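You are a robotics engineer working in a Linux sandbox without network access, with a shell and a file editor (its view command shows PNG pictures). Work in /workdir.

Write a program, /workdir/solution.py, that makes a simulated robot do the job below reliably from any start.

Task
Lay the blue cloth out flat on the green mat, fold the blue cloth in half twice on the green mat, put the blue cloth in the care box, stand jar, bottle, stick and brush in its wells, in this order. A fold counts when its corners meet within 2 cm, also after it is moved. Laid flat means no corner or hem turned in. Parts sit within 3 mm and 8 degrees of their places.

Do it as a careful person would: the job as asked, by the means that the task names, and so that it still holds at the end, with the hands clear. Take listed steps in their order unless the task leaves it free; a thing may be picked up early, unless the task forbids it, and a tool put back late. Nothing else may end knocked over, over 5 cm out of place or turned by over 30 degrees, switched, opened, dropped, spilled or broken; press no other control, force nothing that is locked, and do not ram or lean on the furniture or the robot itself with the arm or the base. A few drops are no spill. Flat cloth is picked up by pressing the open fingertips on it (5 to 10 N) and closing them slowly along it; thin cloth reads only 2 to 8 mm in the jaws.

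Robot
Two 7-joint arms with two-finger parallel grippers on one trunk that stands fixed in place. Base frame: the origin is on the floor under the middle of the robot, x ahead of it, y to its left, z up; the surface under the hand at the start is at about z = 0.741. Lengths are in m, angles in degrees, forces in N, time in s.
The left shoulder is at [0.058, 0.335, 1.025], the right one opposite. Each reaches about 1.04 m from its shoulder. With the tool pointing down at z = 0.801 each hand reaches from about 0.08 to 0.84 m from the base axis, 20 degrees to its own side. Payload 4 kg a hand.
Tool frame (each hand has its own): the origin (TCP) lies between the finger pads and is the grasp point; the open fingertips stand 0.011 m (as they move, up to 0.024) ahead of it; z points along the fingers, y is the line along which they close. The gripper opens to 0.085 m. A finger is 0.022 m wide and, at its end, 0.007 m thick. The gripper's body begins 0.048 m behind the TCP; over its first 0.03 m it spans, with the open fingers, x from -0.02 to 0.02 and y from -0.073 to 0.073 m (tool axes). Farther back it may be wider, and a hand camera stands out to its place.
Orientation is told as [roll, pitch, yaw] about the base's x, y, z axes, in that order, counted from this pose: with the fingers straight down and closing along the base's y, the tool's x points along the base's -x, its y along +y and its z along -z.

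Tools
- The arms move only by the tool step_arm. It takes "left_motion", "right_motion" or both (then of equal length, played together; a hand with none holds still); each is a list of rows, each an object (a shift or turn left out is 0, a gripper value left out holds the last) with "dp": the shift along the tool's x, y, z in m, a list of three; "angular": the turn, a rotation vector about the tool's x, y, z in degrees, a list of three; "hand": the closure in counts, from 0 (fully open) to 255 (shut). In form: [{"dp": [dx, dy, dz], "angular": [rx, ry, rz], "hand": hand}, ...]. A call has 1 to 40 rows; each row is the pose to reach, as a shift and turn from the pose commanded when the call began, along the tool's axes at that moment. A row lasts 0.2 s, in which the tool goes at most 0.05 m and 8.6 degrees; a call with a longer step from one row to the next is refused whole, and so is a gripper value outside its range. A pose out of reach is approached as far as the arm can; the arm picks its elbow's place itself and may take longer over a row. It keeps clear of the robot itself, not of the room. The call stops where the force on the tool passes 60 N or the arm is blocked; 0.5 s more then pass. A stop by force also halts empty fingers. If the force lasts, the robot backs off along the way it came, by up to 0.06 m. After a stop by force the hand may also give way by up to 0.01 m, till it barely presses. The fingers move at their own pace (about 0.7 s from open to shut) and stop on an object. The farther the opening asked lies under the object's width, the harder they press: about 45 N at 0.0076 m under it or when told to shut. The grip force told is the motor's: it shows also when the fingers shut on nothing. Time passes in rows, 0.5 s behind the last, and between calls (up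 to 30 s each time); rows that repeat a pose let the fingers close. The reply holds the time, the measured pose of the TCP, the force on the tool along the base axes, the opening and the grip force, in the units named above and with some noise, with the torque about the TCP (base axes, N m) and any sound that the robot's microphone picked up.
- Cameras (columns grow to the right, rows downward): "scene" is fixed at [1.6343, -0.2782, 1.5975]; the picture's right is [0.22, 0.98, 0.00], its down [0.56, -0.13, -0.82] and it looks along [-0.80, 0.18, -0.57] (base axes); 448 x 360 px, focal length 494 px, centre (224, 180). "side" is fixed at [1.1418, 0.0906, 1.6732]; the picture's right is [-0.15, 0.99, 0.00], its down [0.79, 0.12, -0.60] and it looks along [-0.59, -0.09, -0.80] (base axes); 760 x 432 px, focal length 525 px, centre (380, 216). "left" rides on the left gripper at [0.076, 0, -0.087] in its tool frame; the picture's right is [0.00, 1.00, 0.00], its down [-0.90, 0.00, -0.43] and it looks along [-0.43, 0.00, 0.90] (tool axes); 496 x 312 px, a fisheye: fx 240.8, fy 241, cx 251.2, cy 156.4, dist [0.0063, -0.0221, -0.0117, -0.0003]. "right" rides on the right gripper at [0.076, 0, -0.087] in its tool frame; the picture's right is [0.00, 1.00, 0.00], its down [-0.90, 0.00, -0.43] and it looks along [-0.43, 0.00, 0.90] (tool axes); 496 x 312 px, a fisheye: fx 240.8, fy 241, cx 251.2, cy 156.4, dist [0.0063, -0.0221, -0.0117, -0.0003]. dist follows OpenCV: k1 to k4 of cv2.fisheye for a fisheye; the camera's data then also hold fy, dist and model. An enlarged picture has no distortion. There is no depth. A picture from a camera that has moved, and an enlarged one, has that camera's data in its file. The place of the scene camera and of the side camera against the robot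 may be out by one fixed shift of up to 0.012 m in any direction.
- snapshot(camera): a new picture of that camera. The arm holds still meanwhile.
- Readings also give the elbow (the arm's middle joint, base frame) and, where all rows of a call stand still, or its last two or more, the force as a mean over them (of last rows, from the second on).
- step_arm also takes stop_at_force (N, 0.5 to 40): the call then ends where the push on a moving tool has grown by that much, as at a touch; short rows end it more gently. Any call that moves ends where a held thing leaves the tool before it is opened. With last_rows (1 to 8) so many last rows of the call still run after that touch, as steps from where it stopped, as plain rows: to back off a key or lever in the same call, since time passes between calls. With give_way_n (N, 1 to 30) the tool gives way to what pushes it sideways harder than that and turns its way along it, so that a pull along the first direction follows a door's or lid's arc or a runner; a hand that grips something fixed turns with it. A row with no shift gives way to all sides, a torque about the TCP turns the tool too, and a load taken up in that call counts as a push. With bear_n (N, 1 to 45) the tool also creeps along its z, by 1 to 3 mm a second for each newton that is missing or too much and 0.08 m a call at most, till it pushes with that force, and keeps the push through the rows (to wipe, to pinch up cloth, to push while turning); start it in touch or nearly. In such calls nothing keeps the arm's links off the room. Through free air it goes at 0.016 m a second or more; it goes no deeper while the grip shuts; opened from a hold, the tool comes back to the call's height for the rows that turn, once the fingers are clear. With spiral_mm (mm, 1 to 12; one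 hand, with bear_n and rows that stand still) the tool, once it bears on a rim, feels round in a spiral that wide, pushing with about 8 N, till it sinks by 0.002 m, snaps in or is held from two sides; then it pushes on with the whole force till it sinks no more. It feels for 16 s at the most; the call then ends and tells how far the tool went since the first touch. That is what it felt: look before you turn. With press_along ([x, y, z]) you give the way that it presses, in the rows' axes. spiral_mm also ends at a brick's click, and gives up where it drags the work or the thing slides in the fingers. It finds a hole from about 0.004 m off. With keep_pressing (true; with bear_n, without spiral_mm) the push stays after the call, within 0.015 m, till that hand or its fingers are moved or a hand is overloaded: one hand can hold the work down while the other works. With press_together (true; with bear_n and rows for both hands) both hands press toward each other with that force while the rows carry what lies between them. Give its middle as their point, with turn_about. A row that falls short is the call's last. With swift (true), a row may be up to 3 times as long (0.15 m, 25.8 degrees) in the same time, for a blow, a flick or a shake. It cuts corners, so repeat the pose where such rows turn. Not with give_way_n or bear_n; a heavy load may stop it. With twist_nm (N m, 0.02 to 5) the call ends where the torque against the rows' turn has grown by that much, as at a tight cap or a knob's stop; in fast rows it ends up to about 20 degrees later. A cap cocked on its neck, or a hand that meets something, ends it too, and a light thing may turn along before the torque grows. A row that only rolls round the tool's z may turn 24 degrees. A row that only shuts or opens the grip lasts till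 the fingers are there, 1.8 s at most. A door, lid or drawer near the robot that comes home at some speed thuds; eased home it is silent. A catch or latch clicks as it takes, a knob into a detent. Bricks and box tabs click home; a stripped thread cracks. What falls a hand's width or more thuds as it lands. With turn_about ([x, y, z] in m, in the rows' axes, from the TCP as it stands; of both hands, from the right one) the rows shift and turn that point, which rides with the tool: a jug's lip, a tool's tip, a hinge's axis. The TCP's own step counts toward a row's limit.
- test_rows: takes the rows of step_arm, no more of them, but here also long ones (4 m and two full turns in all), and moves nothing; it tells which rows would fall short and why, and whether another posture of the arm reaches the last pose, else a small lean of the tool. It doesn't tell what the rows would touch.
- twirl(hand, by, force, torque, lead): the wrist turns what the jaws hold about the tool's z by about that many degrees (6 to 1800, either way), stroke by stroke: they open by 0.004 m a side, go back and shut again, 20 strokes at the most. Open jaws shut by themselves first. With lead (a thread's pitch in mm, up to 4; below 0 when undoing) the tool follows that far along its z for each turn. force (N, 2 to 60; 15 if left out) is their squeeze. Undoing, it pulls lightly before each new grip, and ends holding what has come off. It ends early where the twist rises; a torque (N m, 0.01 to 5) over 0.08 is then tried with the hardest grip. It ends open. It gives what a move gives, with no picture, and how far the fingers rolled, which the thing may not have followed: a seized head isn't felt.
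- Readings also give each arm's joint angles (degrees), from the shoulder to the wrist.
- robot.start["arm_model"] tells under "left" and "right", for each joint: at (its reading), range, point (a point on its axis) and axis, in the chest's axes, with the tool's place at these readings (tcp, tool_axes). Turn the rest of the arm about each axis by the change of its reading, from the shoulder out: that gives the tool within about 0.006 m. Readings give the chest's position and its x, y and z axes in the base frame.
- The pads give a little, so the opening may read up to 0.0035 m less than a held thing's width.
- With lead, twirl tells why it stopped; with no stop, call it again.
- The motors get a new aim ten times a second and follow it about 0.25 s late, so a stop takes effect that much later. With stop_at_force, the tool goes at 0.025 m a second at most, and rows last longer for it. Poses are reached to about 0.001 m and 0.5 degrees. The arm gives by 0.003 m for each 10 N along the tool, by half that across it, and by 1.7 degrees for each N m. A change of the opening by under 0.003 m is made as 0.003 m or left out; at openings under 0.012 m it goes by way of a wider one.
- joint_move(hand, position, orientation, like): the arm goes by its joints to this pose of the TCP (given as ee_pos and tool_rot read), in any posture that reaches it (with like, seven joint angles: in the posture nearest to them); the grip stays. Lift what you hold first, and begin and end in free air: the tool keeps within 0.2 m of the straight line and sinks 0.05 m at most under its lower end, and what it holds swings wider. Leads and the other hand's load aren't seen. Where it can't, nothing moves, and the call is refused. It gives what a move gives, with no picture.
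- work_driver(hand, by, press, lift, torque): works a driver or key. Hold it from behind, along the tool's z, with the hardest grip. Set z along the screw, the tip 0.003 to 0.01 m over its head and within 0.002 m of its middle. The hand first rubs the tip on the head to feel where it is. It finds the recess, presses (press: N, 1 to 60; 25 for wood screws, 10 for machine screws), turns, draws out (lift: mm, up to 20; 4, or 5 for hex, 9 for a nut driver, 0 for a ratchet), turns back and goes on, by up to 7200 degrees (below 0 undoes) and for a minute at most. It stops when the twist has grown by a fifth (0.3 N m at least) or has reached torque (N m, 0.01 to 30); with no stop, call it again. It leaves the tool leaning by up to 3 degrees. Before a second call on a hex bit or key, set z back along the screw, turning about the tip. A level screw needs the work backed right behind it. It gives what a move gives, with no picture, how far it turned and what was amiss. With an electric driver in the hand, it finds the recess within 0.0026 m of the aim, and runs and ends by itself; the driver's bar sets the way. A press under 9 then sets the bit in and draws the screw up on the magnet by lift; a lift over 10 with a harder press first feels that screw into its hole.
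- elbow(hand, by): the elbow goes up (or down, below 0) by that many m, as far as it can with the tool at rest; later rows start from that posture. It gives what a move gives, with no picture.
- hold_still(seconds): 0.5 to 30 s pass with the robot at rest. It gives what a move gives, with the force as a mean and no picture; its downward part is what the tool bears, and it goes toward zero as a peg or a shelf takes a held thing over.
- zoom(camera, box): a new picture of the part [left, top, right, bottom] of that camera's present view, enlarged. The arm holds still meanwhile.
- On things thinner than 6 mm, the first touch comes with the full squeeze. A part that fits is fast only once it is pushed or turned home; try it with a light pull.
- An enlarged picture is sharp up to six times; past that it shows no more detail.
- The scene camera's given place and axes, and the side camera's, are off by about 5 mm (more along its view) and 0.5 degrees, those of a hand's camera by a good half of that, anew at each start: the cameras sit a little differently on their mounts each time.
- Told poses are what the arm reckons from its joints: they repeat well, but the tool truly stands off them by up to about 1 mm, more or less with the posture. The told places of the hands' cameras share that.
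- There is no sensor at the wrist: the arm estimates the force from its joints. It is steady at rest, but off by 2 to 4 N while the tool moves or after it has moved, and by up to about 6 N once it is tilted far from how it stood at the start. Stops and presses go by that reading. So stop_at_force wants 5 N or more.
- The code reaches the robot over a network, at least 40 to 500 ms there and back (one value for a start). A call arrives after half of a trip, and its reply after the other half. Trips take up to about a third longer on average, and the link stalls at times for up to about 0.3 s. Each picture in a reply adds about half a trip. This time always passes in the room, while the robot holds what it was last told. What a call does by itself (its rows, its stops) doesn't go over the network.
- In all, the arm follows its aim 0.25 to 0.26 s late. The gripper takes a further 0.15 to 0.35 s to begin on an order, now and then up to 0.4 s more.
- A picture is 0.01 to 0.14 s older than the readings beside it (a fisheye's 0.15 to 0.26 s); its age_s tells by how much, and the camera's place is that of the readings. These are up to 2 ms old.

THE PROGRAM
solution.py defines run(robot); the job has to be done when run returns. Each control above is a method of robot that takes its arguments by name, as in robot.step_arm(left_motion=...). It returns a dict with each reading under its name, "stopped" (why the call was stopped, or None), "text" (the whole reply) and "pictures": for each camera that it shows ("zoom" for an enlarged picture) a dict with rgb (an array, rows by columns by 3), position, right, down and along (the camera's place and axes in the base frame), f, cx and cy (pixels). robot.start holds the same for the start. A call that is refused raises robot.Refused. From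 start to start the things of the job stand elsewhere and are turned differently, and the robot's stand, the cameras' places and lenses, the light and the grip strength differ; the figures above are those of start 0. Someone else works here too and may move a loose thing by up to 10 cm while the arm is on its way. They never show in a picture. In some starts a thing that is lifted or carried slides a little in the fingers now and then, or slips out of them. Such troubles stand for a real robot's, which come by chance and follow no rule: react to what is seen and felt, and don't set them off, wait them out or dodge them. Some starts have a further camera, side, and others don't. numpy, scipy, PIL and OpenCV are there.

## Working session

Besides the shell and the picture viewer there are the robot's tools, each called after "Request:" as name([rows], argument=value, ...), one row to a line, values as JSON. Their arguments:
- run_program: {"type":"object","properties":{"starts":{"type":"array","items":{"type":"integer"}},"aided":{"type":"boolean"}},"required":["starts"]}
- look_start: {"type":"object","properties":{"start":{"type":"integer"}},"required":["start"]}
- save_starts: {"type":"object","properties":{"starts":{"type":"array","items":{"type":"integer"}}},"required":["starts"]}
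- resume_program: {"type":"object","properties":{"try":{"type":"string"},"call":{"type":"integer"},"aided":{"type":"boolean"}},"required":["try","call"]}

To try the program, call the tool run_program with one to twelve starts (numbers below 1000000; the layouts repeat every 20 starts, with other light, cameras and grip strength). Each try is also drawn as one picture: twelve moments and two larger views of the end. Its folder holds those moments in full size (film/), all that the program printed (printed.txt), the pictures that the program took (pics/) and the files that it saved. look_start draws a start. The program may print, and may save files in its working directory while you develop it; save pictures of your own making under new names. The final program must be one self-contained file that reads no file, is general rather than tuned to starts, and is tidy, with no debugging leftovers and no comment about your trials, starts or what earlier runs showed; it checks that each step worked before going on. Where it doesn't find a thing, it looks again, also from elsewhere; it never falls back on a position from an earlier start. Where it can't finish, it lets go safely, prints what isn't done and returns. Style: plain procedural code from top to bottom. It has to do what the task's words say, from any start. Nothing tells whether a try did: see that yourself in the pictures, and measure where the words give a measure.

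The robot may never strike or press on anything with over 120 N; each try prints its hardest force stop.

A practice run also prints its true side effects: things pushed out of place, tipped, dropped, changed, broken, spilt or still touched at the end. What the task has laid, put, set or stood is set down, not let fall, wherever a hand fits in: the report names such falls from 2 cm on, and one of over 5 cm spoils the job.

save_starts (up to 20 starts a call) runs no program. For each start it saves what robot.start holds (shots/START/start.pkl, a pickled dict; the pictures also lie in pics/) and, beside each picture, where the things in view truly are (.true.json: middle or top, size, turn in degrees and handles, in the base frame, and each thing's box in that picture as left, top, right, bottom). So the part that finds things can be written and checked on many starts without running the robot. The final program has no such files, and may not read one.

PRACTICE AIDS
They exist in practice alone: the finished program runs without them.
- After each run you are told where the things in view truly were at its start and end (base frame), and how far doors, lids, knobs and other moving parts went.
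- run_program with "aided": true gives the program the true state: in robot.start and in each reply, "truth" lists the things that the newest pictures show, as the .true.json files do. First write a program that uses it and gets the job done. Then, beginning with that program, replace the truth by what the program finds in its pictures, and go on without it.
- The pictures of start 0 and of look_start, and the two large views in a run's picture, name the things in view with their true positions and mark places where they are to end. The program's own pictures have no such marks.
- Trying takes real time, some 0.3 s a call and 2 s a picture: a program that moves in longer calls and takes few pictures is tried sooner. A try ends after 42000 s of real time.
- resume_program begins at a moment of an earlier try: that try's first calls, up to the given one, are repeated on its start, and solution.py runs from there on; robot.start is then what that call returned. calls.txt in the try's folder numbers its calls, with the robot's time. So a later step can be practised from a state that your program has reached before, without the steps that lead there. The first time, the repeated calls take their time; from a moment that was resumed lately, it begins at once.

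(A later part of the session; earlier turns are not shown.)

```bash
cd /workdir && cat src/b_survey.py src/c_outline.py
```

```text
# ---------------------------------------------------------------- the mat and the cameras' mounts

MAT_GREEN = np.array([86, 124, 99])         # the hand cameras' colours are scaled to show the mat so


def begin(robot):
    state.update(robot=robot, now=robot.start, table=0.741, chest=np.array(robot.start['chest position']),
                 lens={hand: robot.start['pictures'][hand] for hand in HANDS},
                 mount={hand: np.zeros(6) for hand in HANDS}, balance={hand: 1 for hand in HANDS},
                 mat=np.zeros(2), hangs=0, things={}, done=[])


def find_mat(pics):
    """Middle, turn and half side of the mat, from whatever the pictures show of it."""
    places = grid([0.6, 0], 0.7, 0.004)
    mask = largest(np.any([green(plan(pic, places)) for pic in pics], axis=0))
    if mask.sum() * 0.004 ** 2 < 0.08:
        return None
    middle, sides, turn = cv2.minAreaRect(places[mask].astype(np.float32))
    return np.array([*middle, (turn + 45) % 90 - 45, np.mean(sides) / 2])


def mat_edges(pic, mat, margin):
    """Rays to the points where the picture shows the mat's green next to bare wood, and the side of each."""
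    rays, sides = [], []
    offsets = np.linspace(-margin, margin, 49)
    for side in (-1, 0, 1):
        out = unit(mat[2] + 90 * side)
        line = mat[:2] + out * mat[3] + np.outer(np.linspace(-0.93, 0.93, 60) * mat[3], square_to(out))
        strips = plan(pic, line[:, None] + offsets[:, None] * out)
        inner, outer = strips[:, :8].mean(1), strips[:, -8:].mean(1)
        step_colour = inner - outer
        share = np.einsum('ijk,ik->ij', strips - outer[:, None], step_colour) / (norm(step_colour) ** 2 + 1)[:, None]
        good = green(inner) & (outer[:, 0] > 1.1 * outer[:, 1]) & (outer[:, 1] > outer[:, 2]) & (outer[:, 0] > 50)
        good &= np.abs(np.diff(ndimage.uniform_filter1d(share, 5, axis=1), axis=1)).sum(1) < 1.6
        edge = line + np.outer((np.clip(share, 0, 1).mean(1) * 2 - 1) * margin, out)
        rays += [above(p) - pic['position'] for p in edge[good]]
        sides += [side] * int(good.sum())
    return np.reshape(rays, (-1, 3)), np.array(sides, int)


def fit_mounts(views, mat):
    """Find the mat and the errors of the hand cameras' mounts that make all views of its edges agree."""
    spread = np.r_[[0.003] * 3, [0.006] * 3]
    x = np.r_[mat, state['table'], np.zeros(12)]
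    for margin in (0.02, 0.01):
        seen = []
        for hand, pic in views:
            error = x[5:11] if hand == LEFT else x[11:]
            rays, sides = mat_edges(corrected(pic, error), x[:4], margin)
            seen.append((hand, pic, Rotation.from_rotvec(-pic['axes'] @ error[3:]).apply(rays), sides))

        def misfit(x):
            parts = [(x[5:] / np.tile(spread, 2)), [(x[4] - state['table']) / 0.002]]
            for hand, pic, rays, sides in seen:
                error = x[5:11] if hand == LEFT else x[11:]
                eye = pic['position'] + pic['axes'] @ error[:3]
                rays = Rotation.from_rotvec(pic['axes'] @ error[3:]).apply(rays)
                points = eye[:2] + rays[:, :2] * ((x[4] - eye[2]) / rays[:, 2:])
                off = np.sum((points - x[:2]) * unit(x[2] + 90 * sides).T, 1) - x[3]
                parts.append(0.6 * np.arcsinh(off / (0.0004 + 0.002 * norm(rays))))
            return np.concatenate(parts)

        if sum(len(sides) for *_, sides in seen) < 150:
            return None
        x = least_squares(misfit, x, x_scale=np.r_[0.003, 0.003, 0.3, 0.003, 0.003, spread, spread]).x
    return x


def survey_mat():
    """Find the mat, then look at it from three sides with each hand to learn how their cameras sit."""
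    pics = list(state['now']['pictures'].values())
    mat = find_mat([state['now']['pictures']['scene']])
    if mat is None:
        travel({hand: rest_pose(hand) for hand in HANDS}, settle=1)
        mat = find_mat(pics + [snapshot(camera) for camera in ('scene', *HANDS)])
    if mat is None:
        raise Trouble('the mat was not found')
    state['mat'], views = mat[:2], []
    for heading, ahead, aside, height in ((-90, -0.06, 0.17, 0.28), (0, -0.17, 0.2, 0.13), (90, -0.04, 0.17, 0.3)):
        travel({hand: reaching(hand, above(mat[:2] + [ahead, aside * SIGN[hand]], height), heading * SIGN[hand])
                for hand in HANDS}, settle=2, height=0.13)
        views += [(hand, snapshot(hand)) for hand in HANDS]
    mat = find_mat([pic for _, pic in views])
    fit = None if mat is None else fit_mounts(views, mat)
    if fit is None:
        raise Trouble("the mat's edges were not seen")
    state.update({'mat': fit[:2], 'mat size': fit[3], 'table': fit[4], 'mount': {LEFT: fit[5:11], RIGHT: fit[11:]}})

    for hand in HANDS:
        seen = np.vstack([pic['rgb'][green(pic['rgb'])] for camera, pic in views if camera == hand])
        state['balance'][hand] = MAT_GREEN / np.median(seen, axis=0)

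# ---------------------------------------------------------------- seeing the cloth

PITCH = 0.0015          # of the cloth's plan views
SPACING = 0.004         # of the points on its outline
HEM = 0.31              # rough length of a hem


def cloth_in(pic, centre, half=0.36):
    """The cloth's middle, area and outline (counterclockwise) in a picture, and whether all of it shows."""
    places = grid(centre, half, PITCH)
    view = plan(pic, places)
    mask = largest(blue(view))
    if mask.sum() * PITCH ** 2 < 0.004:
        return None
    border = max(cv2.findContours(mask.astype(np.uint8), cv2.RETR_EXTERNAL, cv2.CHAIN_APPROX_NONE)[0], key=len)[:, 0]
    line = ndimage.gaussian_filter1d(places[border[:, 1], border[:, 0]], 1.2, axis=0, mode='wrap')
    if np.sum(line[:, 0] * np.roll(line[:, 1], -1) - line[:, 1] * np.roll(line[:, 0], -1)) < 0:
        line = line[::-1]
    line = np.vstack([line, line[:1]])
    run = np.r_[0, np.cumsum(norm(np.diff(line, axis=0)))]
    marks = np.linspace(0, run[-1], int(run[-1] / SPACING), endpoint=False)
    seen = ndimage.binary_erosion(view.sum(-1) > 0, iterations=4)
    return {'middle': places[mask].mean(0), 'area': mask.sum() * PITCH ** 2, 'whole': not (mask & ~seen).any(),
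            'outline': np.stack([np.interp(marks, run, line[:, k]) for k in (0, 1)], 1), 'pic': pic,
            'depth': ndimage.distance_transform_edt(mask) * PITCH, 'origin': places[0, 0]}


def inside(cloth, points):
    """How far these points lie inside the cloth's outline."""
    cells = (np.asarray(points) - cloth['origin']) / PITCH
    return ndimage.map_coordinates(cloth['depth'], np.moveaxis(cells, -1, 0), order=1)


def turning(outline, reach):
    """The angle by which the outline turns left at each point, judged from so many points on either side."""
    return wrap(angle((np.roll(outline, -reach, 0) - outline).T) - angle((outline - np.roll(outline, reach, 0)).T))


def sharpest(turn, least):
    """The points at which an outline turns most, and by at least so much."""
    return np.nonzero((turn > least) & (turn == ndimage.maximum_filter1d(turn, 11, mode='wrap')))[0]


def hems(cloth):
    """Stretches of the outline that may be a hem between two corners, the likeliest first."""
    outline = cloth['outline']
    count = len(outline)
    turn = turning(outline, 5)
    inward = unit(angle((np.roll(outline, -5, 0) - np.roll(outline, 5, 0)).T) + 90).T
    thin = inside(cloth, outline + 0.05 * inward) < 0.03
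    notches = sharpest(-turn, 15)
    corners = {i: min(turn[i], 85, 190 - turn[i]) / 85 for i in sharpest(turn, 35)}
    starts = {**{(i + 4) % count: 0.4 for i in notches}, **corners}
    ends = {**{(i - 4) % count: 0.4 for i in notches}, **corners}
    found = []
    for i, first in starts.items():
        for j, last in ends.items():
            between = np.arange(i, i + (j - i) % count + 1) % count
            length = len(between) * SPACING
            if 0.12 < length < 0.46 and norm(outline[i] - outline[j]) > 0.1:
                bends = turn[between[7:-7]]
                flaws = max(bends.max() - 30, 0) / 130 + max(-bends.min() - 12, 0) / 45 + 2 * thin[between[7:-7]].mean()
                misfit = max((HEM - 0.02 - length) / 0.12, (length - HEM - 0.02) / 0.05, 0)
                found.append((first + last - flaws - misfit + 3 * min(length - HEM, 0), outline[between]))
    return sorted(found, key=lambda hem: -hem[0])


def quadrangle(cloth):
    """Corners (counterclockwise) of the four straight lines that fit the outline."""
    outline = cloth['outline']
    middle, sides, turn = cv2.minAreaRect(outline.astype(np.float32))
    lines = []
    for k in range(4):
        out = unit(turn + 90 * k)
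        u, v = (outline - middle) @ square_to(out), (outline - middle) @ out
        part = np.abs(u) / sides[1 - k % 2] < 0.87 * v / sides[k % 2]
        weights = np.ones(part.sum())
        for _ in range(6):
            fit = np.polyfit(u[part], v[part], 1, w=weights)
            weights = 1 / np.hypot(v[part] - np.polyval(fit, u[part]), 0.002)
        normal = out - fit[0] * square_to(out)
        lines.append([*normal, fit[1] + normal @ middle])
    lines = np.array(lines)
    return np.array([np.linalg.solve(lines[[k - 1, k], :2], lines[[k - 1, k], 2]) for k in range(4)])


def missing(cloth):
    """How far the cloth stays from each corner of its quadrangle."""
    return norm(quadrangle(cloth)[:, None] - cloth['outline']).min(1)


def threads(cloth):
    """Lines across the cloth along its weave: how much shorter each is than on a flat square, and its two ends."""
    corners, share = quadrangle(cloth), np.linspace(0, 1, 9)[:, None, None]
    ends = np.vstack([corners[[0, 3]] * (1 - share) + corners[[1, 2]] * share,
                      corners[[0, 1]] * (1 - share) + corners[[3, 2]] * share])
    ends = cloth['outline'][np.argmin(norm(ends[:, :, None] - cloth['outline']), -1)]
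    lengths = norm(ends[:, 0] - ends[:, 1])
    return np.clip(np.percentile(lengths, 80), HEM, 1.05 * HEM) - lengths, ends


def lies_flat(cloth, tolerance):
    """Whether the cloth lies on the mat as a full square, with no corner or hem turned in."""
    return (cloth['area'] > 0.98 * HEM ** 2 and threads(cloth)[0].max() < tolerance and missing(cloth).max() < 0.7 * tolerance
            and np.abs(cloth['outline'] - state['mat']).max() < state['mat size'])


def roughness(cloth, hem):
    """How sharply the shading changes on the band behind this hem."""
    band = hem[5:-5, None] + np.arange(0.012, 0.075, 0.002)[:, None] * square_to(along(hem[-1] - hem[0]))
    shade = ndimage.gaussian_filter(np.log(plan(cloth['pic'], band).sum(-1) + 10), 1)
    return np.percentile(np.hypot(*np.gradient(shade)) * (inside(cloth, band) > 0.008), 95)


def damage(cloth, hem):
    """How far the corners at this hem's ends are out of true, once the cloth lies nearly open."""
    if cloth['area'] < 0.8 * HEM ** 2:
        return 0
    corners = quadrangle(cloth)
    faults = missing(cloth) + 0.001 * np.abs(turning(corners, 1) - 90)
    return sum(faults[np.argmin(norm(corners - end))] for end in hem[[0, -1]])


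def look_at_cloth(hand=None, radius=0.25):
    """Look down on the cloth, from wherever it takes to see all of it. With a hand given, the other stays put."""
    best = None
    for attempt in range(4):
        centre = state['cloth']
        eye = hand or nearer_hand(centre)
        view = look_pose(eye, above(centre), min(radius * 1.9 + 0.03 * attempt, 0.52))
        goals = {eye: view} if hand else {**{other: rest_pose(other) for other in HANDS}, eye: view}
        travel(goals, grip={other: FULL for other in goals}, settle=1)
        cloth = cloth_in(close_up(eye, above(centre), radius * (1 + 0.15 * attempt)), centre)
        if cloth and cloth['whole'] and norm(cloth['outline'] - centre).max() < 1.25 * radius * (1 + 0.15 * attempt):
            state['cloth'] = cloth['middle']
            return cloth
        best = cloth or best
        cloth = cloth_in(snapshot(eye), centre, 0.6) or cloth_in(snapshot('scene'), state['mat'], 0.6)
        if cloth:
            state['cloth'] = cloth['middle']
    if best is None:
        raise Trouble('the cloth was not found')
    return best


def find_cloth():
    """Take down roughly where the cloth lies, looking round the table if the fixed camera does not show it."""
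    cloth = cloth_in(snapshot('scene'), state['mat'], 0.6)
    for attempt in range(12):
        if cloth:
            state['cloth'] = cloth['middle']
            return
        cloth = cloth_in(*look_round(state['mat'], attempt))
    raise Trouble('the cloth was not found')


def pleat_on(cloth, tip, out):
    """How far behind this point of a hem the picture shows the inner edge of a pleat."""
    depths = np.arange(0.008, 0.13, 0.001)
    strip = tip - depths[:, None, None] * out + np.linspace(-0.02, 0.02, 21)[:, None] * square_to(out)
    shade = np.where(inside(cloth, strip) > 0.004, np.log(plan(cloth['pic'], strip).sum(-1) + 10), np.nan)
    steps = np.nan_to_num(np.diff(shade, axis=0)).mean(1)
    edges = np.abs(ndimage.gaussian_filter1d(steps, 2))
    return depths[np.nonzero(edges >= 0.6 * edges.max())[0][-1]]
```

```bash
cd /workdir && cat src/d_handle.py src/e_spread.py
```

```text
# ---------------------------------------------------------------- handling the cloth

PAD = 0.011             # half the width of a finger
PINCH = 0.04            # opening from which flat cloth is gathered


def touch_pose(hand, place, heading, width=PINCH, lean=0):
    """Pose with both open fingertips on the table round the place; None where no lean along the heading reaches it.

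    A lean that is asked for points the fingers away from the shoulder.
    """
    outward = 1 if abs(wrap(heading - bearing(hand, place))) < 90 else -1
    for extra in sorted(range(-25, 46), key=abs):
        slope = outward * (lean + extra)
        q = make_pose(hand, above(place, PAD * abs(np.sin(np.radians(slope)))), heading, slope * unit(heading))
        q = backed(q, tips_ahead(width) - TIP)
        if within_reach(hand, q):
            return q
    return None


def corner_pose(hand, cloth, corner, heading=None):
    """Pose nearest to a corner in which both fingertips come down on the cloth."""
    heading = bearing(hand, corner) if heading is None else heading
    rough = touch_pose(hand, corner, heading)
    heel = 0 if rough is None else np.clip(rough[4:] @ unit(heading) / 8, -1, 1) * 0.004
    pads = [(s * 0.007 - heel) * unit(heading) + t * (PINCH / 2 + 0.012) * unit(heading + 90)
            for s in (-1, 1) for t in (-1, 1)]
    places = grid(corner, 0.09, 0.002).reshape(-1, 2)
    shortfall = np.maximum(0.006 - inside(cloth, places[:, None] + pads).min(1), 0)
    return touch_pose(hand, places[np.argmin(norm(places - corner) + 30 * shortfall)], heading)


def well_inside(cloth, place, depth):
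    """The nearest place that lies so far inside the cloth's outline."""
    places = grid(place, 0.06, 0.002).reshape(-1, 2)
    return places[np.argmin(norm(places - place) + 30 * np.maximum(depth - inside(cloth, places), 0))]


def bear(paths, widths, force, **options):
    """Follow the paths while pressing on the table."""
    if len(paths) == 1:
        options['press_along'] = (-tool(next(iter(paths)))[1][2]).tolist()
    reply = step(paths, widths, bear_n=force, **options)
    peek(reply)


def press(hands, force=8, **options):
    bear({hand: [pose(hand)] * 3 for hand in hands}, None, force, **options)


def land(poses, width):
    """Bring the fingertips down at this opening and press them on the cloth; tells whether they got there."""
    if any(q is None for q in poses.values()):
        return False
    grip, hovers = {hand: width for hand in poses}, {hand: raised(hand, q, 0.045) for hand, q in poses.items()}
    nearer = min(poses, key=lambda hand: poses[hand][0])
    if np.ptp([q[0] for q in poses.values()]) > max(0.1, 1.5 * np.ptp([q[1] for q in poses.values()])):
        other = other_than(nearer)
        aside = reaching(other, above(poses[other][:2] + [0, 0.25 * SIGN[other]], 0.2), poses[other][3])
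        travel({nearer: hovers[nearer], other: aside}, grip=grip)
    if not travel(hovers, grip=grip):
        return False
    raise_elbows(poses)
    close = {hand: [backed(q, 0.006) if len(poses) > 1 else shifted(q, 0, 0, 0.006)] for hand, q in poses.items()}
    if not move(close, speed=0.1, grip=grip):
        return False
    press(poses)
    return True


def stroke(shifts, force):
    """Slide the pressing fingertips a short way."""
    bear({hand: [shifted(pose(hand), *(share * shift)) for share in (0.3, 0.7, 1, 1, 1)]
          for hand, shift in shifts.items()}, None, force)


def slide(hand, place, shift, width, force):
    """Press the fingertips on the cloth and slide them by so much; tells whether they got there."""
    q = touch_pose(hand, place, bearing(hand, place), width)
    if q is None or not land({hand: q}, width):
        return False
    shares = np.r_[np.linspace(0, 1, int(norm(shift) / 0.008) + 4)[1:], 1, 1]
    bear({hand: [shifted(pose(hand), *(share * shift)) for share in shares]}, None, force)
    lift([hand], 0.06)
    return True


def knead(widths, shifts, force=8):
    """Work the pressing fingers through these openings while each hand slides through its list of shifts."""
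    jog = 0.0008 * (np.arange(40) % 2)                  # rows that only work the grip would be slow
    paths = {hand: [shifted(shifted(pose(hand), *shift), tiny) for shift, tiny in zip(way, jog)]
             for hand, way in shifts.items()}
    bear(paths, widths if isinstance(widths, dict) else {hand: widths for hand in shifts}, force)


def shut(hands):
    """Shut the pressing fingers, if they are not shut yet."""
    if max(reading(hand, 'grip_width') for hand in hands) > 0.012:
        knead([0.013, 0, 0], {hand: np.zeros((3, 2)) for hand in hands})


def gather(hands):
    """Close the pressing fingers slowly, so that the cloth rises between them."""
    widths = np.r_[np.linspace(PINCH, 0.013, 5)[1:], 0, 0, 0]
    knead(widths, {hand: np.zeros((len(widths), 2)) for hand in hands})
    shut(hands)


def held(hands):
    return all(holding(hand) for hand in hands)


def pinch(poses):
    """Pinch up the uppermost layer at these poses; tells whether every hand has it."""
    if not land(poses, PINCH):
        return False
    gather(poses)
    lift(poses, 0.02)
    peek('say', 'pinch', *[(hand[0], reading(hand, 'grip_width'), reading(hand, 'grip_force')) for hand in poses])
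    return held(poses)


def nip(hand, crease, inward, draw):
    """Take all layers at a crease, between one finger on the cloth and one on the table; tells whether it has them.

    The inner finger first draws the top layer inward, which raises the crease, and then stays while the other comes up.
    """
    q = touch_pose(hand, crease + 0.012 * inward, angle(inward) - 90)
    if q is None or not land({hand: shifted(q, 0, 0, 0, 0, *(3 * inward))}, PINCH):
        return False
    stroke({hand: draw * inward}, 6)
    widths = np.r_[np.linspace(PINCH, 0.013, 5)[1:], 0, 0, 0]
    knead(widths, {hand: np.outer(0.55 * (PINCH - np.maximum(widths, 0.004)), inward)}, 6)
    shut([hand])
    peek('say', 'nip', reading(hand, 'grip_width'))
    return holding(hand)


def let_go():
    """Set down whatever a hand holds of the cloth, and lift both hands clear."""
    full = [hand for hand in HANDS if reading(hand, 'grip_width') < 0.012]
    low = [hand for hand in HANDS if hand in full or pose(hand)[2] < state['table'] + 0.06]
    laden = [hand for hand in full if holding(hand)]
    if len(laden) == 1 and pose(laden[0])[2] > state['table'] + 0.1:
        hand, other = laden[0], other_than(laden[0])
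        travel({other: rest_pose(other)}, grip={other: FULL})
        go(hand, *[reaching(hand, above(state['mat'] + [0, SIGN[hand] * aside], height), pose(hand)[3])
                   for aside, height in ((-0.1, 0.3), (0.12, 0.05))], speed=0.15)
        low = full = laden
    if full:
        move({hand: [reaching(hand, above(pose(hand), 0.012), pose(hand)[3], pose(hand)[4:])] for hand in full},
             speed=0.12)
        set_grip(full, 0.03)
    if low:
        lift(low, 0.07)


def grasp(keep_lean=False):
    """How the hands stand on the line from the right to the left one: middle, direction and each hand's seat."""
    tips = np.array([pose(hand)[:2] for hand in HANDS])
    line = 90 + wrap(angle(tips[0] - tips[1]) - 90)
    seats = {hand: [(tip - tips.mean(0)) @ unit(line), pose(hand)[3] - line, keep_lean * pose(hand)[4:] @ unit(line)]
             for hand, tip in zip(HANDS, tips)}
    return {'middle': tips.mean(0), 'line': line, 'seats': seats}


def carry(hold, *stations, speed=0.13, settle=0):
    """Move the holding hands as one through stations of middle, height and lean; tells whether they still hold."""
    ways = {hand: [reaching(hand, above(middle + offset * unit(hold['line']), height), hold['line'] + heading,
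                            own * unit(hold['line']) + lean) for middle, height, lean in stations]
            for hand, (offset, heading, own) in hold['seats'].items()}
    hold['middle'] = stations[-1][0]
    move(ways, speed=speed, spin=30, settle=settle)
    return held(ways)


def swing(hold, middle, height, line):
    """Carry the hanging cloth to a place, turning it on the way; tells whether the hands still hold."""
    count = int(abs(line - hold['line']) / 12) + 1
    rise = pose(next(iter(hold['seats'])))[2] - state['table']
    course = np.linspace([*hold['middle'], rise, hold['line']], [*middle, height, line], count + 1)[1:]
    ways = {hand: [reaching(hand, above(at[:2] + offset * unit(at[3]), at[2]), at[3] + heading, own * unit(at[3]))
                   for at in course] for hand, (offset, heading, own) in hold['seats'].items()}
    hold.update(middle=np.array(middle), line=line)
    move(ways, speed=0.14, spin=30, settle=2)
    return held(ways)


def tauten(hold, span):
    """Draw the hands apart till the cloth between them is just taut, to this span at the most."""
    line = unit(hold['line'])
    slack = span - (pose(LEFT) - pose(RIGHT))[:2] @ line
    if slack > 0.003:
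        taut = not go(LEFT, shifted(pose(LEFT), *(slack * line)), speed=0.05, stop_at_force=5)
        half = (pose(LEFT) - pose(RIGHT))[:2] @ line / 2 - 0.004 * taut
        hold['middle'] = (pose(LEFT) + pose(RIGHT))[:2] / 2
        for hand in HANDS:
            hold['seats'][hand][0] = SIGN[hand] * half
    peek('say', 'taut', slack, 2 * hold['seats'][LEFT][0], reading(LEFT, 'contact_force'), reading(LEFT, 'grip_width'), reading(RIGHT, 'grip_width'))
    return held(HANDS)


def lay(hold, foot, way, length, end, lean=0, drag=0.008):
    """Let the hanging cloth's lower edge touch at the foot, lay the rest down along the way and drag it on a little."""
    profile = [(0.1 * length + 0.6 * drag, length - 0.018, 0), (0.6 * length + 0.7 * drag, 0.55 * length, 0.5),
               (length + 0.7 * drag - 0.025, max(end, 0.035), 1), (length + drag, end, 1)]
    return carry(hold, *[(foot + way * s, z, -way * lean * share) for s, z, share in profile], speed=0.11)

# ---------------------------------------------------------------- laying the cloth flat

FLAP = 0.056            # the cloth is hung from a ridge so far inside a hem


def on_mat(wish, room):
    """The place nearest to the wished one that lies within so much of the mat's middle."""
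    return np.clip(wish, state['mat'] - room, state['mat'] + room)


def edge_pose(hand, cloth, place, outward):
    """Pose that pinches on the line from this place along outward, as near to the cloth's edge as it can."""
    places = place + np.outer(np.arange(0.04, -0.08, -0.002), outward)
    pads = [s * 0.007 * outward + t * (PINCH / 2 + 0.006) * square_to(outward) for s in (-1, 1) for t in (-1, 1)]
    fits = inside(cloth, places[:, None] + pads).min(1) > 0.009
    return touch_pose(hand, places[np.argmax(fits)], angle(outward)) if fits.any() else None


def hem_grip(cloth, hem):
    """Poses that pinch the cloth at both ends of a hem, the way the hem faces once it runs from right to left, and
    whether the pinches raise one ridge along it; None where the hands cannot take it."""
    near = hem[0, 1] > hem[-1, 1]
    ends = dict(zip(HANDS, hem[[0, -1] if near else [-1, 0]]))
    line = along(ends[LEFT] - ends[RIGHT])
    if abs(angle(line) - 90) > 72 or norm(hem[0] - hem[-1]) > HEM + 0.045:
        return None
    inward = square_to(along(hem[-1] - hem[0]))
    poses = {hand: edge_pose(hand, cloth, end + FLAP * inward, SIGN[hand] * line) for hand, end in ends.items()}
    neat = apart(poses) and norm(hem[0] - hem[-1]) > HEM - 0.07 and all(norm(q[4:]) < 16 for q in poses.values())
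    if not neat:
        poses = {hand: corner_pose(hand, cloth, end) for hand, end in ends.items()}
    return (poses, unit(180 * near), neat) if apart(poses) else None


def haul_corner(cloth, rank):
    """A corner of the heap, counted from the one nearest to the mat's middle."""
    corners = [(0, corner) for corner in cloth['outline'][sharpest(turning(cloth['outline'], 5), 45)]]
    corners += [(0.04, end) for _, hem in hems(cloth)[:1] for end in hem[[0, -1]]] or [(0, cloth['outline'][0])]
    return sorted(corners, key=lambda corner: corner[0] + norm(corner[1] - state['mat']))[rank % len(corners)][1]


def haul(cloth, corner, attempt):
    """Press the fingertips on a corner, or pinch it, and drag the cloth by it along a diagonal of the mat."""
    spot = on_mat([0.5, 0], 0.02)
    start = well_inside(cloth, corner, 0.018 + 0.008 * (attempt % 3 == 1))
    diagonal = np.where(spot > start, 1, -1) / np.sqrt(2)
    goal = spot + 0.205 * diagonal
    bend = goal - 0.65 * norm(goal - start) * unit(angle(diagonal) + 0.3 * wrap(angle(diagonal) - angle(goal - start)))
    t = np.linspace(0, 1, int(norm(goal - start) / 0.016) + 3)[:, None]
    track = (1 - t) ** 2 * start + 2 * t * (1 - t) * bend + t ** 2 * goal
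    hand = min(HANDS, key=lambda hand: norm(track - shoulder(hand)[:2]).max())
    travel({other_than(hand): rest_pose(other_than(hand))})
    if attempt % 3 == 2 and pinch({hand: corner_pose(hand, cloth, corner)}):
        go(hand, *[reaching(hand, above(place, 0.015), bearing(hand, place)) for place in track[3:]], speed=0.1)
    elif attempt % 3 < 2 and land({hand: touch_pose(hand, start, bearing(hand, start), 0)}, 0):
        first, last = pose(hand), reaching(hand, above(goal), bearing(hand, goal))
        bear({hand: [np.r_[place, first[2], first[3:] + share * (last - first)[3:]]
                     for place, share in zip(track, t)][-40:]}, None, 6)
    state['cloth'] = spot


def tug(cloth, hem):
    """Where much is turned under close behind one end of the hem, drag that end outward; tells whether it did."""
    corners, outward = quadrangle(cloth), -square_to(along(hem[-1] - hem[0]))
    k = np.argmin(norm(corners - hem[0]))
    behind = norm(corners[[k - 1, k - 2]] - corners[[k, k - 3]])
    if behind.min() > 0.165 or np.ptp(behind) < 0.05:
        return False
    place = well_inside(cloth, hem[-np.argmin(behind)], 0.022)
    hand = LEFT if place[1] > cloth['middle'][1] else RIGHT
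    travel({other_than(hand): rest_pose(other_than(hand))})
    peek('say', 'tug', behind)
    return slide(hand, place, 0.06 * outward, 0.015, 6)


def shake_out(poses, way, neat):
    """Hang the cloth from both ends of a hem and lay it down on the mat, with that hem last."""
    if not pinch(poses):
        return False
    hold, spot = grasp(keep_lean=neat), on_mat([0.5, 0], 0.02)
    depth = FLAP if neat else 0.038
    length, foot = HEM - depth - 0.007, spot - way * (HEM / 2 + 0.018)
    state.update({'cloth': spot, 'hung by': way, 'hangs': state['hangs'] + 1})
    if not (swing(hold, [np.clip(hold['middle'][0], spot[0] - 0.05, spot[0] + 0.1), spot[1]], 0.2, 90)
            and tauten(hold, HEM - (0.028 if neat else 0.04))
            and carry(hold, (spot - 0.08 * way, length + 0.045, 0), (foot - 0.06 * way, length + 0.025, 0), settle=3)
            and lay(hold, foot, way, length, depth, drag=0)):
        return False
    end, back = hold['middle'], (depth - 0.02) * way
    carry(hold, (end - 0.15 * back, 0.6 * depth, 0), (end - back, 0.012, 0), speed=0.06)
    return True


def spread_fingers(pleats, out):
    """Press the open fingers astride each pleat (its middle, width and slack) and part them; the inner ones stay."""
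    width = max(width for _, width, _ in pleats.values())
    heading = {hand: angle(out) + (90 if square_to(out)[1] * SIGN[hand] > 0 else -90) for hand in pleats}
    poses = {hand: touch_pose(hand, place, heading[hand], width, lean=6 * (len(pleats) - 1))
             for hand, (place, _, _) in pleats.items()}
    if len(poses) == 1:
        travel({hand: rest_pose(hand) for hand in HANDS if hand not in poses})
    if not ((len(poses) == 1 or apart(poses)) and land(poses, width)):
        return False
    widths = {hand: np.interp(range(12), [0, 8], [width, min(width + slack + 0.008, FULL)])
              for hand, (_, _, slack) in pleats.items()}
    opened = {hand: np.r_[width, widths[hand][:-1]] for hand in poses}
    knead(widths, {hand: np.c_[np.outer(gaps - width, out) / 2, tips_ahead(gaps) - tips_ahead(width)]
                   for hand, gaps in opened.items()}, 6)
    lift(poses, 0.05)
    return True


def smooth(cloth, tolerance, way):
    """Open what is left of the pleat behind the hem that faces this way, for as long as that helps."""
    before = np.inf
    for _ in range(7):
        short, ends = threads(cloth)
        half = np.s_[:9] if abs((ends[4, 0] - ends[4, 1]) @ way) > abs((ends[13, 0] - ends[13, 1]) @ way) else np.s_[9:]
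        short, tips = short[half], np.array([pair[np.argmax(pair @ way)] for pair in ends[half]])
        if tips[0, 1] < tips[-1, 1]:
            short, tips = short[::-1], tips[::-1]
        peek('say', 'threads', np.round(short * 1000))
        if short.max() < tolerance or short.mean() > before - 0.002 or cloth['area'] < 0.6 * HEM ** 2:
            break
        before, line = short.mean(), along(tips[0] - tips[-1])
        out = square_to(line) * np.sign(square_to(line) @ way)
        tips[[0, -1]] += np.outer([-0.02, 0.02], line)
        first = int(np.argmax(short))
        second = max((k for k in range(9) if abs(k - first) > 3), key=lambda k: short[k])
        chosen = (2, 6) if short[[2, 6]].min() > tolerance else sorted((first, second)) if short[second] > 0.01 else [first]
        pleats = {}
        for hand, k in zip(HANDS if len(chosen) == 2 or tips[first, 1] > 0 else [RIGHT], chosen):
            inner = pleat_on(cloth, tips[k], out) + 0.004
            outer = max(inner - 0.03 - short[k] / 3, 0.014)
            inner = max(inner, outer + 0.035)
            pleats[hand] = tips[k] - (inner + outer) / 2 * out, inner - outer, short[k]
        peek('say', 'stretch', chosen, [np.round([(tips[k] - p[0]) @ out, p[1]], 3).tolist() for k, p in zip(chosen, pleats.values())])
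        if not spread_fingers(pleats, out):
            break
        cloth = look_at_cloth()
        peek('cloth', cloth)
    return cloth


def spread_cloth(doubled=False):
    """Hang the cloth from its best hem, lay it down and smooth it, till it lies flat on the mat."""
    misses, hauls, tugs, last = 0, 0, 0, (unit(180), False) if doubled else None
    state['hung by'] = np.zeros(2)
    for attempt in range(30):
        if state['now']['time'] > PATIENCE:
            break
        cloth = look_at_cloth()
        peek('cloth', cloth)
        if last is not None and last[1]:
            cloth = smooth(cloth, 0.016, last[0])
        if lies_flat(cloth, min(0.014 + 0.002 * state['hangs'], 0.021)):
            return cloth
        ranked = sorted(hems(cloth)[:8], key=lambda hem: 8 * (damage(cloth, hem[1]) + roughness(cloth, hem[1])) - hem[0])
        grips = [(*grip, hem) for _, hem in ranked for grip in [hem_grip(cloth, hem)] if grip]
        grips.sort(key=lambda grip: last is not None and grip[1] @ last[0] > 0)
        if grips and misses % 4 < 3 and norm(cloth['middle'] - state['mat']) < 0.15 and (hauls > 2 or cloth['area'] > 0.4 * HEM ** 2):
            poses, way, neat, hem = grips[misses // 4 % len(grips)]
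            if tugs < hauls and last is None and tug(cloth, hem):
                tugs, last = hauls, (-way, False)
                continue
            peek('say', 'hem', poses[LEFT][:2], poses[RIGHT][:2], way[0], 'neat', neat, misses)
            misses, last = (0, (way, neat)) if shake_out(poses, way, neat) else (misses + 1, None)
        else:
            peek('say', 'haul')
            haul(cloth, haul_corner(cloth, hauls // 3), hauls)
            misses, hauls, last = misses + (misses % 4 == 3), hauls + 1, None
        let_go()
    raise Trouble('the cloth could not be laid flat')
```

```bash
cd /workdir && cat src/g_discs.py src/h_box.py
```

```text
# ---------------------------------------------------------------- seeing the things and their wells

# Each thing from its foot up: the height at which a band ends, its radius and the colours that it may show.
THINGS = {'jar': ((0.033, 0.0215, 'cream navy'), (0.045, 0.0215, 'black')),
          'bottle': ((0.044, 0.015, 'amber tan cream'), (0.057, 0.0135, 'amber'), (0.074, 0.009, 'black')),
          'stick': ((0.04, 0.0125, 'cream'), (0.058, 0.012, 'red')),
          'brush': ((0.043, 0.01, 'tan'), (0.052, 0.0085, ''), (0.073, 0.009, 'bristle'))}
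# The tints of each colour, from shaded to lit.
SHADES = {'black': ((0.05, 0.06, 3.3), (-0.01, -0.03, 5.0)), 'navy': ((-0.3, -0.4, 3.4), (-0.25, -0.3, 4.3)),
          'cream': ((0.12, 0.36, 4.4), (0.1, 0.28, 5.6)), 'amber': ((0.95, 0.95, 3.6), (1.1, 1.25, 4.5)),
          'red': ((1.65, 0.45, 3.6), (1.15, 0.18, 4.8)), 'tan': ((0.62, 0.88, 4.0), (0.45, 0.7, 5.25)),
          'bristle': ((0.3, 0.4, 3.5), (0.22, 0.26, 4.55)), 'wood': ((0.42, 0.45, 4.3), (0.42, 0.39, 5.2))}
WELLS = {'jar': 0.022, 'bottle': 0.016, 'stick': 0.0135, 'brush': 0.011}       # radii
WELL_TOP, WELL_FLOOR, BOX_FLOOR, BOX_WALL = 0.027, 0.009, 0.006, 0.03          # heights above the table
CELL = 0.00125                                                                 # of the plan views for these


def width_of(name):
    return 2 * THINGS[name][0][1]


def height_of(name):
    return THINGS[name][-1][0]


def tints(rgb):
    """Red over green and green over blue, both doubled, and the brightness, all as logarithms."""
    r, g, b = np.moveaxis(np.log(rgb + 8), -1, 0)
    return np.stack([2 * (r - g), 2 * (g - b), g], -1)


def likeness(image, names):
    """How near each cell of an image of tints comes to one of these colours, from 0 to 1."""
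    best = 0
    for name in names.split():
        shaded, lit = np.array(SHADES[name], np.float32)
        share = np.clip((image[..., 2:] - shaded[2]) / (lit[2] - shaded[2]), 0, 1)
        slack = 0.09 + 0.08 * norm(shaded[:2])
        best = np.maximum(best, np.exp(-0.5 * (norm(image - shaded - share * (lit - shaded)) / slack) ** 2))
    return best


def band_maps(view, name):
    """For each band of a thing, numbered from 1, how surely each cell of the view shows it."""
    image = cv2.GaussianBlur(tints(view), (0, 0), 0.7)
    coarse = cv2.medianBlur(np.clip(view[::4, ::4], 0, 255).astype(np.uint8), 15)
    contrast = norm((image - tints(cv2.resize(coarse, view.shape[1::-1]).astype(np.float32))) * [1, 1, 0.6])
    rival = np.maximum(np.exp(-0.5 * (contrast / 0.13) ** 2), 0.25 * likeness(image, 'wood')).astype(np.float32) + 0.03
    unseen = ndimage.binary_dilation(view.min(-1) == 0, iterations=2)
    fits = {k: likeness(image, band[2]) for k, band in enumerate(THINGS[name], 1) if band[2]}
    return {k: np.where(unseen, np.float32(0.3), fit / (fit + rival)) for k, fit in fits.items()}


def fall_on(eye, rays, z):
    return eye[:2] + rays[..., :2] * ((z - eye[2]) / rays[..., 2:])


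def sketch(eye, name, middle, axis, origin, size):
    """The bands of a thing, numbered from 1, as they fall on the table when seen from the eye."""
    across = along(np.cross(axis, [0.01, 0, 1]))
    circle = unit(np.arange(0, 360, 22.5)).T @ [across, np.cross(axis, across)]
    ends = np.r_[0, [band[0] for band in THINGS[name]]] - height_of(name) / 2
    labels = np.zeros((size, size), np.uint8)
    for k in sorted(range(len(ends) - 1), key=lambda k: -norm(middle + axis * ends[k] - eye)):
        points = np.vstack([middle + axis * end + THINGS[name][k][1] * circle for end in ends[k:k + 2]])
        cells = (fall_on(eye, points - eye, state['table']) - origin) / CELL
        cv2.fillConvexPoly(labels, cv2.convexHull(np.round(cells[:, ::-1]).astype(np.int32)), k + 1)
    return labels


def agreement(maps, labels, play):
    """For each small shift of a sketch, how well each band's colour fills it and keeps within it."""
    x, y, columns, rows = cv2.boundingRect(cv2.dilate(labels[play:-play, play:-play], np.ones((7, 7))))
    labels = labels[y + play:y + play + rows, x + play:x + play + columns]
    total, weights = 0, 1e-6
    for k, fit in maps.items():
        inner = (labels == k).astype(np.float32)
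        outer = cv2.dilate(inner, np.ones((7, 7))) * (labels == 0)
        if inner.sum() > 20:
            pattern = inner / inner.sum() - (1 if k == max(maps) else 0.6) * outer / max(outer.sum(), 1)
            merit = cv2.matchTemplate(fit[y:y + rows + 2 * play, x:x + columns + 2 * play], pattern, cv2.TM_CCORR)
            total = total + np.sqrt(inner.sum()) * np.log(np.maximum(merit, 0) + 0.1)
            weights += np.sqrt(inner.sum())
    return np.exp(total / weights) - 0.1


def on_table(place):
    ahead, aside = place - state['mat']
    return -0.212 < ahead < 0.38 and abs(aside) < 0.505


def could_be_thing(eye, ray):
    """Whether the ray passes low over the table, and not into an empty well."""
    low, rim, high = (fall_on(eye, ray, state['table'] + z) for z in (0, WELL_TOP, 0.07))
    return (on_table(low) or on_table(high)) and all(
        norm(rim - place) > WELLS[name] for name, place in state['wells'].items() if name not in state['done'])


def find_thing(pic, name, centre, half):
    """The best fit of this thing to the picture: its merit, its middle, and its direction if it lies, else None."""
    eye, reach, play = pic['position'], 90, 8
    places = grid(centre, half + reach * CELL, CELL)
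    maps = band_maps(plan(pic, places), name)
    size = min(THINGS[name][-1][1], 0.014) / CELL
    blobs = cv2.GaussianBlur(maps[len(THINGS[name])], (0, 0), 0.6 * size)
    blobs -= cv2.GaussianBlur(blobs, (0, 0), 2 * size)
    peaks = np.argwhere((blobs > 0.15) & (blobs == ndimage.maximum_filter(blobs, 21)))
    peaks = [peak for peak in map(tuple, peaks) if np.abs(places[peak] - centre).max() < half - CELL
             and could_be_thing(eye, above(places[peak]) - eye)]
    peaks = sorted(peaks, key=lambda peak: -blobs[peak])[:5]
    best = (0, None, None)
    for turn in (None, *range(0, 360, 10)):
        axis = np.array([0, 0, 1.0] if turn is None else [*unit(turn), 0])
        head = axis * (height_of(name) / 2 - 0.006)
        for row, column in peaks:
            ray = above(places[row, column]) - eye
            z = ground(fall_on(eye, ray, state['table'] + WELL_TOP)) + (height_of(name) if turn is None else width_of(name)) / 2
            middle = above(fall_on(eye, ray, state['table'] + z + head[2]) - head[:2], z)
            labels = sketch(eye, name, middle, axis, places[row - reach, column - reach], 2 * reach + 1)
            window = np.s_[row - reach:row + reach + 1, column - reach:column + reach + 1]
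            merit = agreement({k: fit[window] for k, fit in maps.items()}, labels, play) - 0.03 * (turn is not None)
            shift = (np.array(np.unravel_index(merit.argmax(), merit.shape)) - play) * CELL
            place = middle[:2] + shift * (eye[2] - middle[2]) / (eye[2] - state['table'])
            if merit.max() > best[0] and on_table(place + head[:2]) and on_table(place - head[:2]):
                best = (merit.max(), place, turn)
    return best


def ring(image, radius, count=12):
    """For each cell of a plan view, the values at so many points on a circle round it."""
    return np.array([cv2.warpAffine(image, np.array([[1, 0, -dy], [0, 1, -dx]]), image.shape[1::-1])
                     for dx, dy in unit(np.arange(count) * 360 / count).T * radius / CELL])


def find_well(pic, name, centre, half):
    """Where the picture shows this thing's empty well; None if nowhere."""
    places = grid(centre, half, CELL)
    image = cv2.GaussianBlur(tints(plan(pic, places, WELL_TOP)), (0, 0), 0.5)
    inner, outer = ring(image, WELLS[name] - 0.0015), ring(image, WELLS[name] + 0.0015)
    score = np.sort(np.minimum(outer - inner, 0.5)[..., 2], 0)[1:9].mean(0)
    for band in (inner, outer):
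        score -= np.maximum(norm(band.mean(0)[..., :2] - [0.12, 0.29]) - 0.25, 0)
    peek('score', score.max())
    return places[np.unravel_index(score.argmax(), score.shape)] if score.max() >= 0.25 else None


def rim_rays(pic, centre, radius, height):
    """Rays to the points at which the picture shows the edge of the disc that lies about there."""
    outward = unit(np.arange(0, 360, 7.5)).T
    radii = radius + np.linspace(-0.003, 0.003, 41)
    strips = plan(pic, centre + outward[:, None] * radii[:, None], height)
    slope = norm(ndimage.gaussian_filter(strips, (0.7, 3, 0), order=(0, 1, 0), mode=('wrap', 'nearest', 'nearest')))
    weight = np.maximum(slope - 0.6 * slope.max(1, keepdims=True), 1e-9)
    edge = centre + outward * (weight @ radii / weight.sum(1))[:, None]
    return np.array([above(point, height) for point in edge]) - pic['position']


def centred(pic, centre, radius, height):
    """The exact middle of the disc that lies about there."""
    for _ in range(2):
        points = fall_on(pic['position'], rim_rays(pic, centre, radius, height), state['table'] + height)
        centre = least_squares(lambda x: norm(points - x[:2]) - x[2], [*centre, radius], loss='cauchy',
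                               f_scale=0.0003, x_scale=0.001).x[:2]
    return centre

# ---------------------------------------------------------------- the box

def look_round(hint, attempt):
    """Picture of a part of the table, and its middle: first the one round the hint, then others, then all askew."""
    patches = [state['mat'] + [ahead, aside] for ahead in (-0.06, 0.2) for aside in (-0.33, 0, 0.33)]
    patch = sorted(patches, key=lambda place: norm(place - hint))[attempt % len(patches)]
    hand, other = HANDS if patch[1] > state['mat'][1] - 0.1 else HANDS[::-1]
    heading = bearing(hand, patch) + SIGN[hand] * 50 * (attempt // len(patches))
    travel({hand: look_pose(hand, above(patch), 0.42, heading), other: rest_pose(other)}, {hand: FULL}, settle=1)
    return close_up(hand, above(patch), 0.27), patch


def note_wells(pic, centre, half):
    """Take down where the picture shows the wells, if it shows their whole row."""
    wells = {name: find_well(pic, name, centre, half) for name in WELLS}
    if any(place is None for place in wells.values()):
        return False
    gaps = np.diff(list(wells.values()), axis=0)
    if np.abs(norm(gaps) - 0.05).max() > 0.015 or norm(gaps.sum(0)) < 0.99 * norm(gaps).sum():
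        return False
    state['wells'] = wells
    return True


def compartment():
    """The middle of the cloth's compartment, and the direction in which it lies from the wells."""
    first, last = state['wells']['jar'], state['wells']['brush']
    row = along(first - last)
    return (first + last) / 2 + 0.006 * row - 0.14 * square_to(row), -square_to(row)


def ground(place):
    """Height of what a thing would rest on at this place: the table, the wells' block or the stowed cloth."""
    middle, out = compartment()
    ahead, aside = (place - middle) @ out, (place - middle) @ square_to(out)
    if abs(aside) > 0.107 or not -0.18 < ahead < 0.107:
        return 0.0
    return WELL_TOP if ahead < -0.103 else BOX_FLOOR + 0.008


def refine_mount(views):
    """Correct the right camera's mount and the table's height till the wells of all these views coincide."""
    seen = []
    for pic in views:
        for k, (name, place) in enumerate(state['wells'].items()):
            place = find_well(pic, name, place, 0.03)
            if place is not None:
                place = centred(pic, place, WELLS[name], WELL_TOP)
                seen.append((pic, k, WELLS[name], rim_rays(pic, place, WELLS[name], WELL_TOP)))
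    if len(seen) < 9:
        return False
    spread = np.r_[[0.002] * 3, [0.004] * 3, 0.002, 0.0003]

    def misfit(x):
        parts = [x[:8] / spread]
        for pic, k, radius, rays in seen:
            rays = Rotation.from_rotvec(pic['axes'] @ x[3:6]).apply(rays)
            points = fall_on(pic['position'] + pic['axes'] @ x[:3], rays, state['table'] + WELL_TOP + x[6])
            parts.append(0.4 * np.arcsinh((norm(points - x[8 + 2 * k:10 + 2 * k]) - radius - x[7]) / 0.0002))
        return np.concatenate(parts)

    x = least_squares(misfit, np.r_[np.zeros(8), np.ravel(list(state['wells'].values()))], x_scale=0.001).x
    peek('say', 'refined', len(seen), x[:8], float(np.median(np.abs(misfit(x)))), x[8:] - np.tile(state['mat'], 4))
    state['mount'][RIGHT] = state['mount'][RIGHT] + x[:6]
    state['table'] += x[6]
    state['wells'] = dict(zip(WELLS, x[8:].reshape(-1, 2)))
    return True


def survey_box():
    """Find the box and look at its wells from three sides."""
    for attempt in range(12):
        if note_wells(*look_round(state['mat'] - [0, 0.3], attempt), 0.25):
            middle, views = state['wells']['bottle'], []
            for heading in (90, 10, -70):
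                travel({RIGHT: reaching(RIGHT, above(middle, 0.085), heading)}, grip={RIGHT: FULL}, settle=2, height=0.085)
                views.append(close_up(RIGHT, above(middle, WELL_TOP), 0.3))
            if any(note_wells(pic, middle, 0.2) for pic in views) and refine_mount(views):
                return
    raise Trouble('the box was not found')


def check_box():
    """Look whether the wells are still where they were, and survey the box anew if not."""
    known = state['wells']
    if note_wells(*look_round(known['bottle'], 0), 0.25) and all(
            norm(state['wells'][name] - known[name]) < 0.008 for name in WELLS):
        state['wells'] = known
    else:
        survey_box()
```

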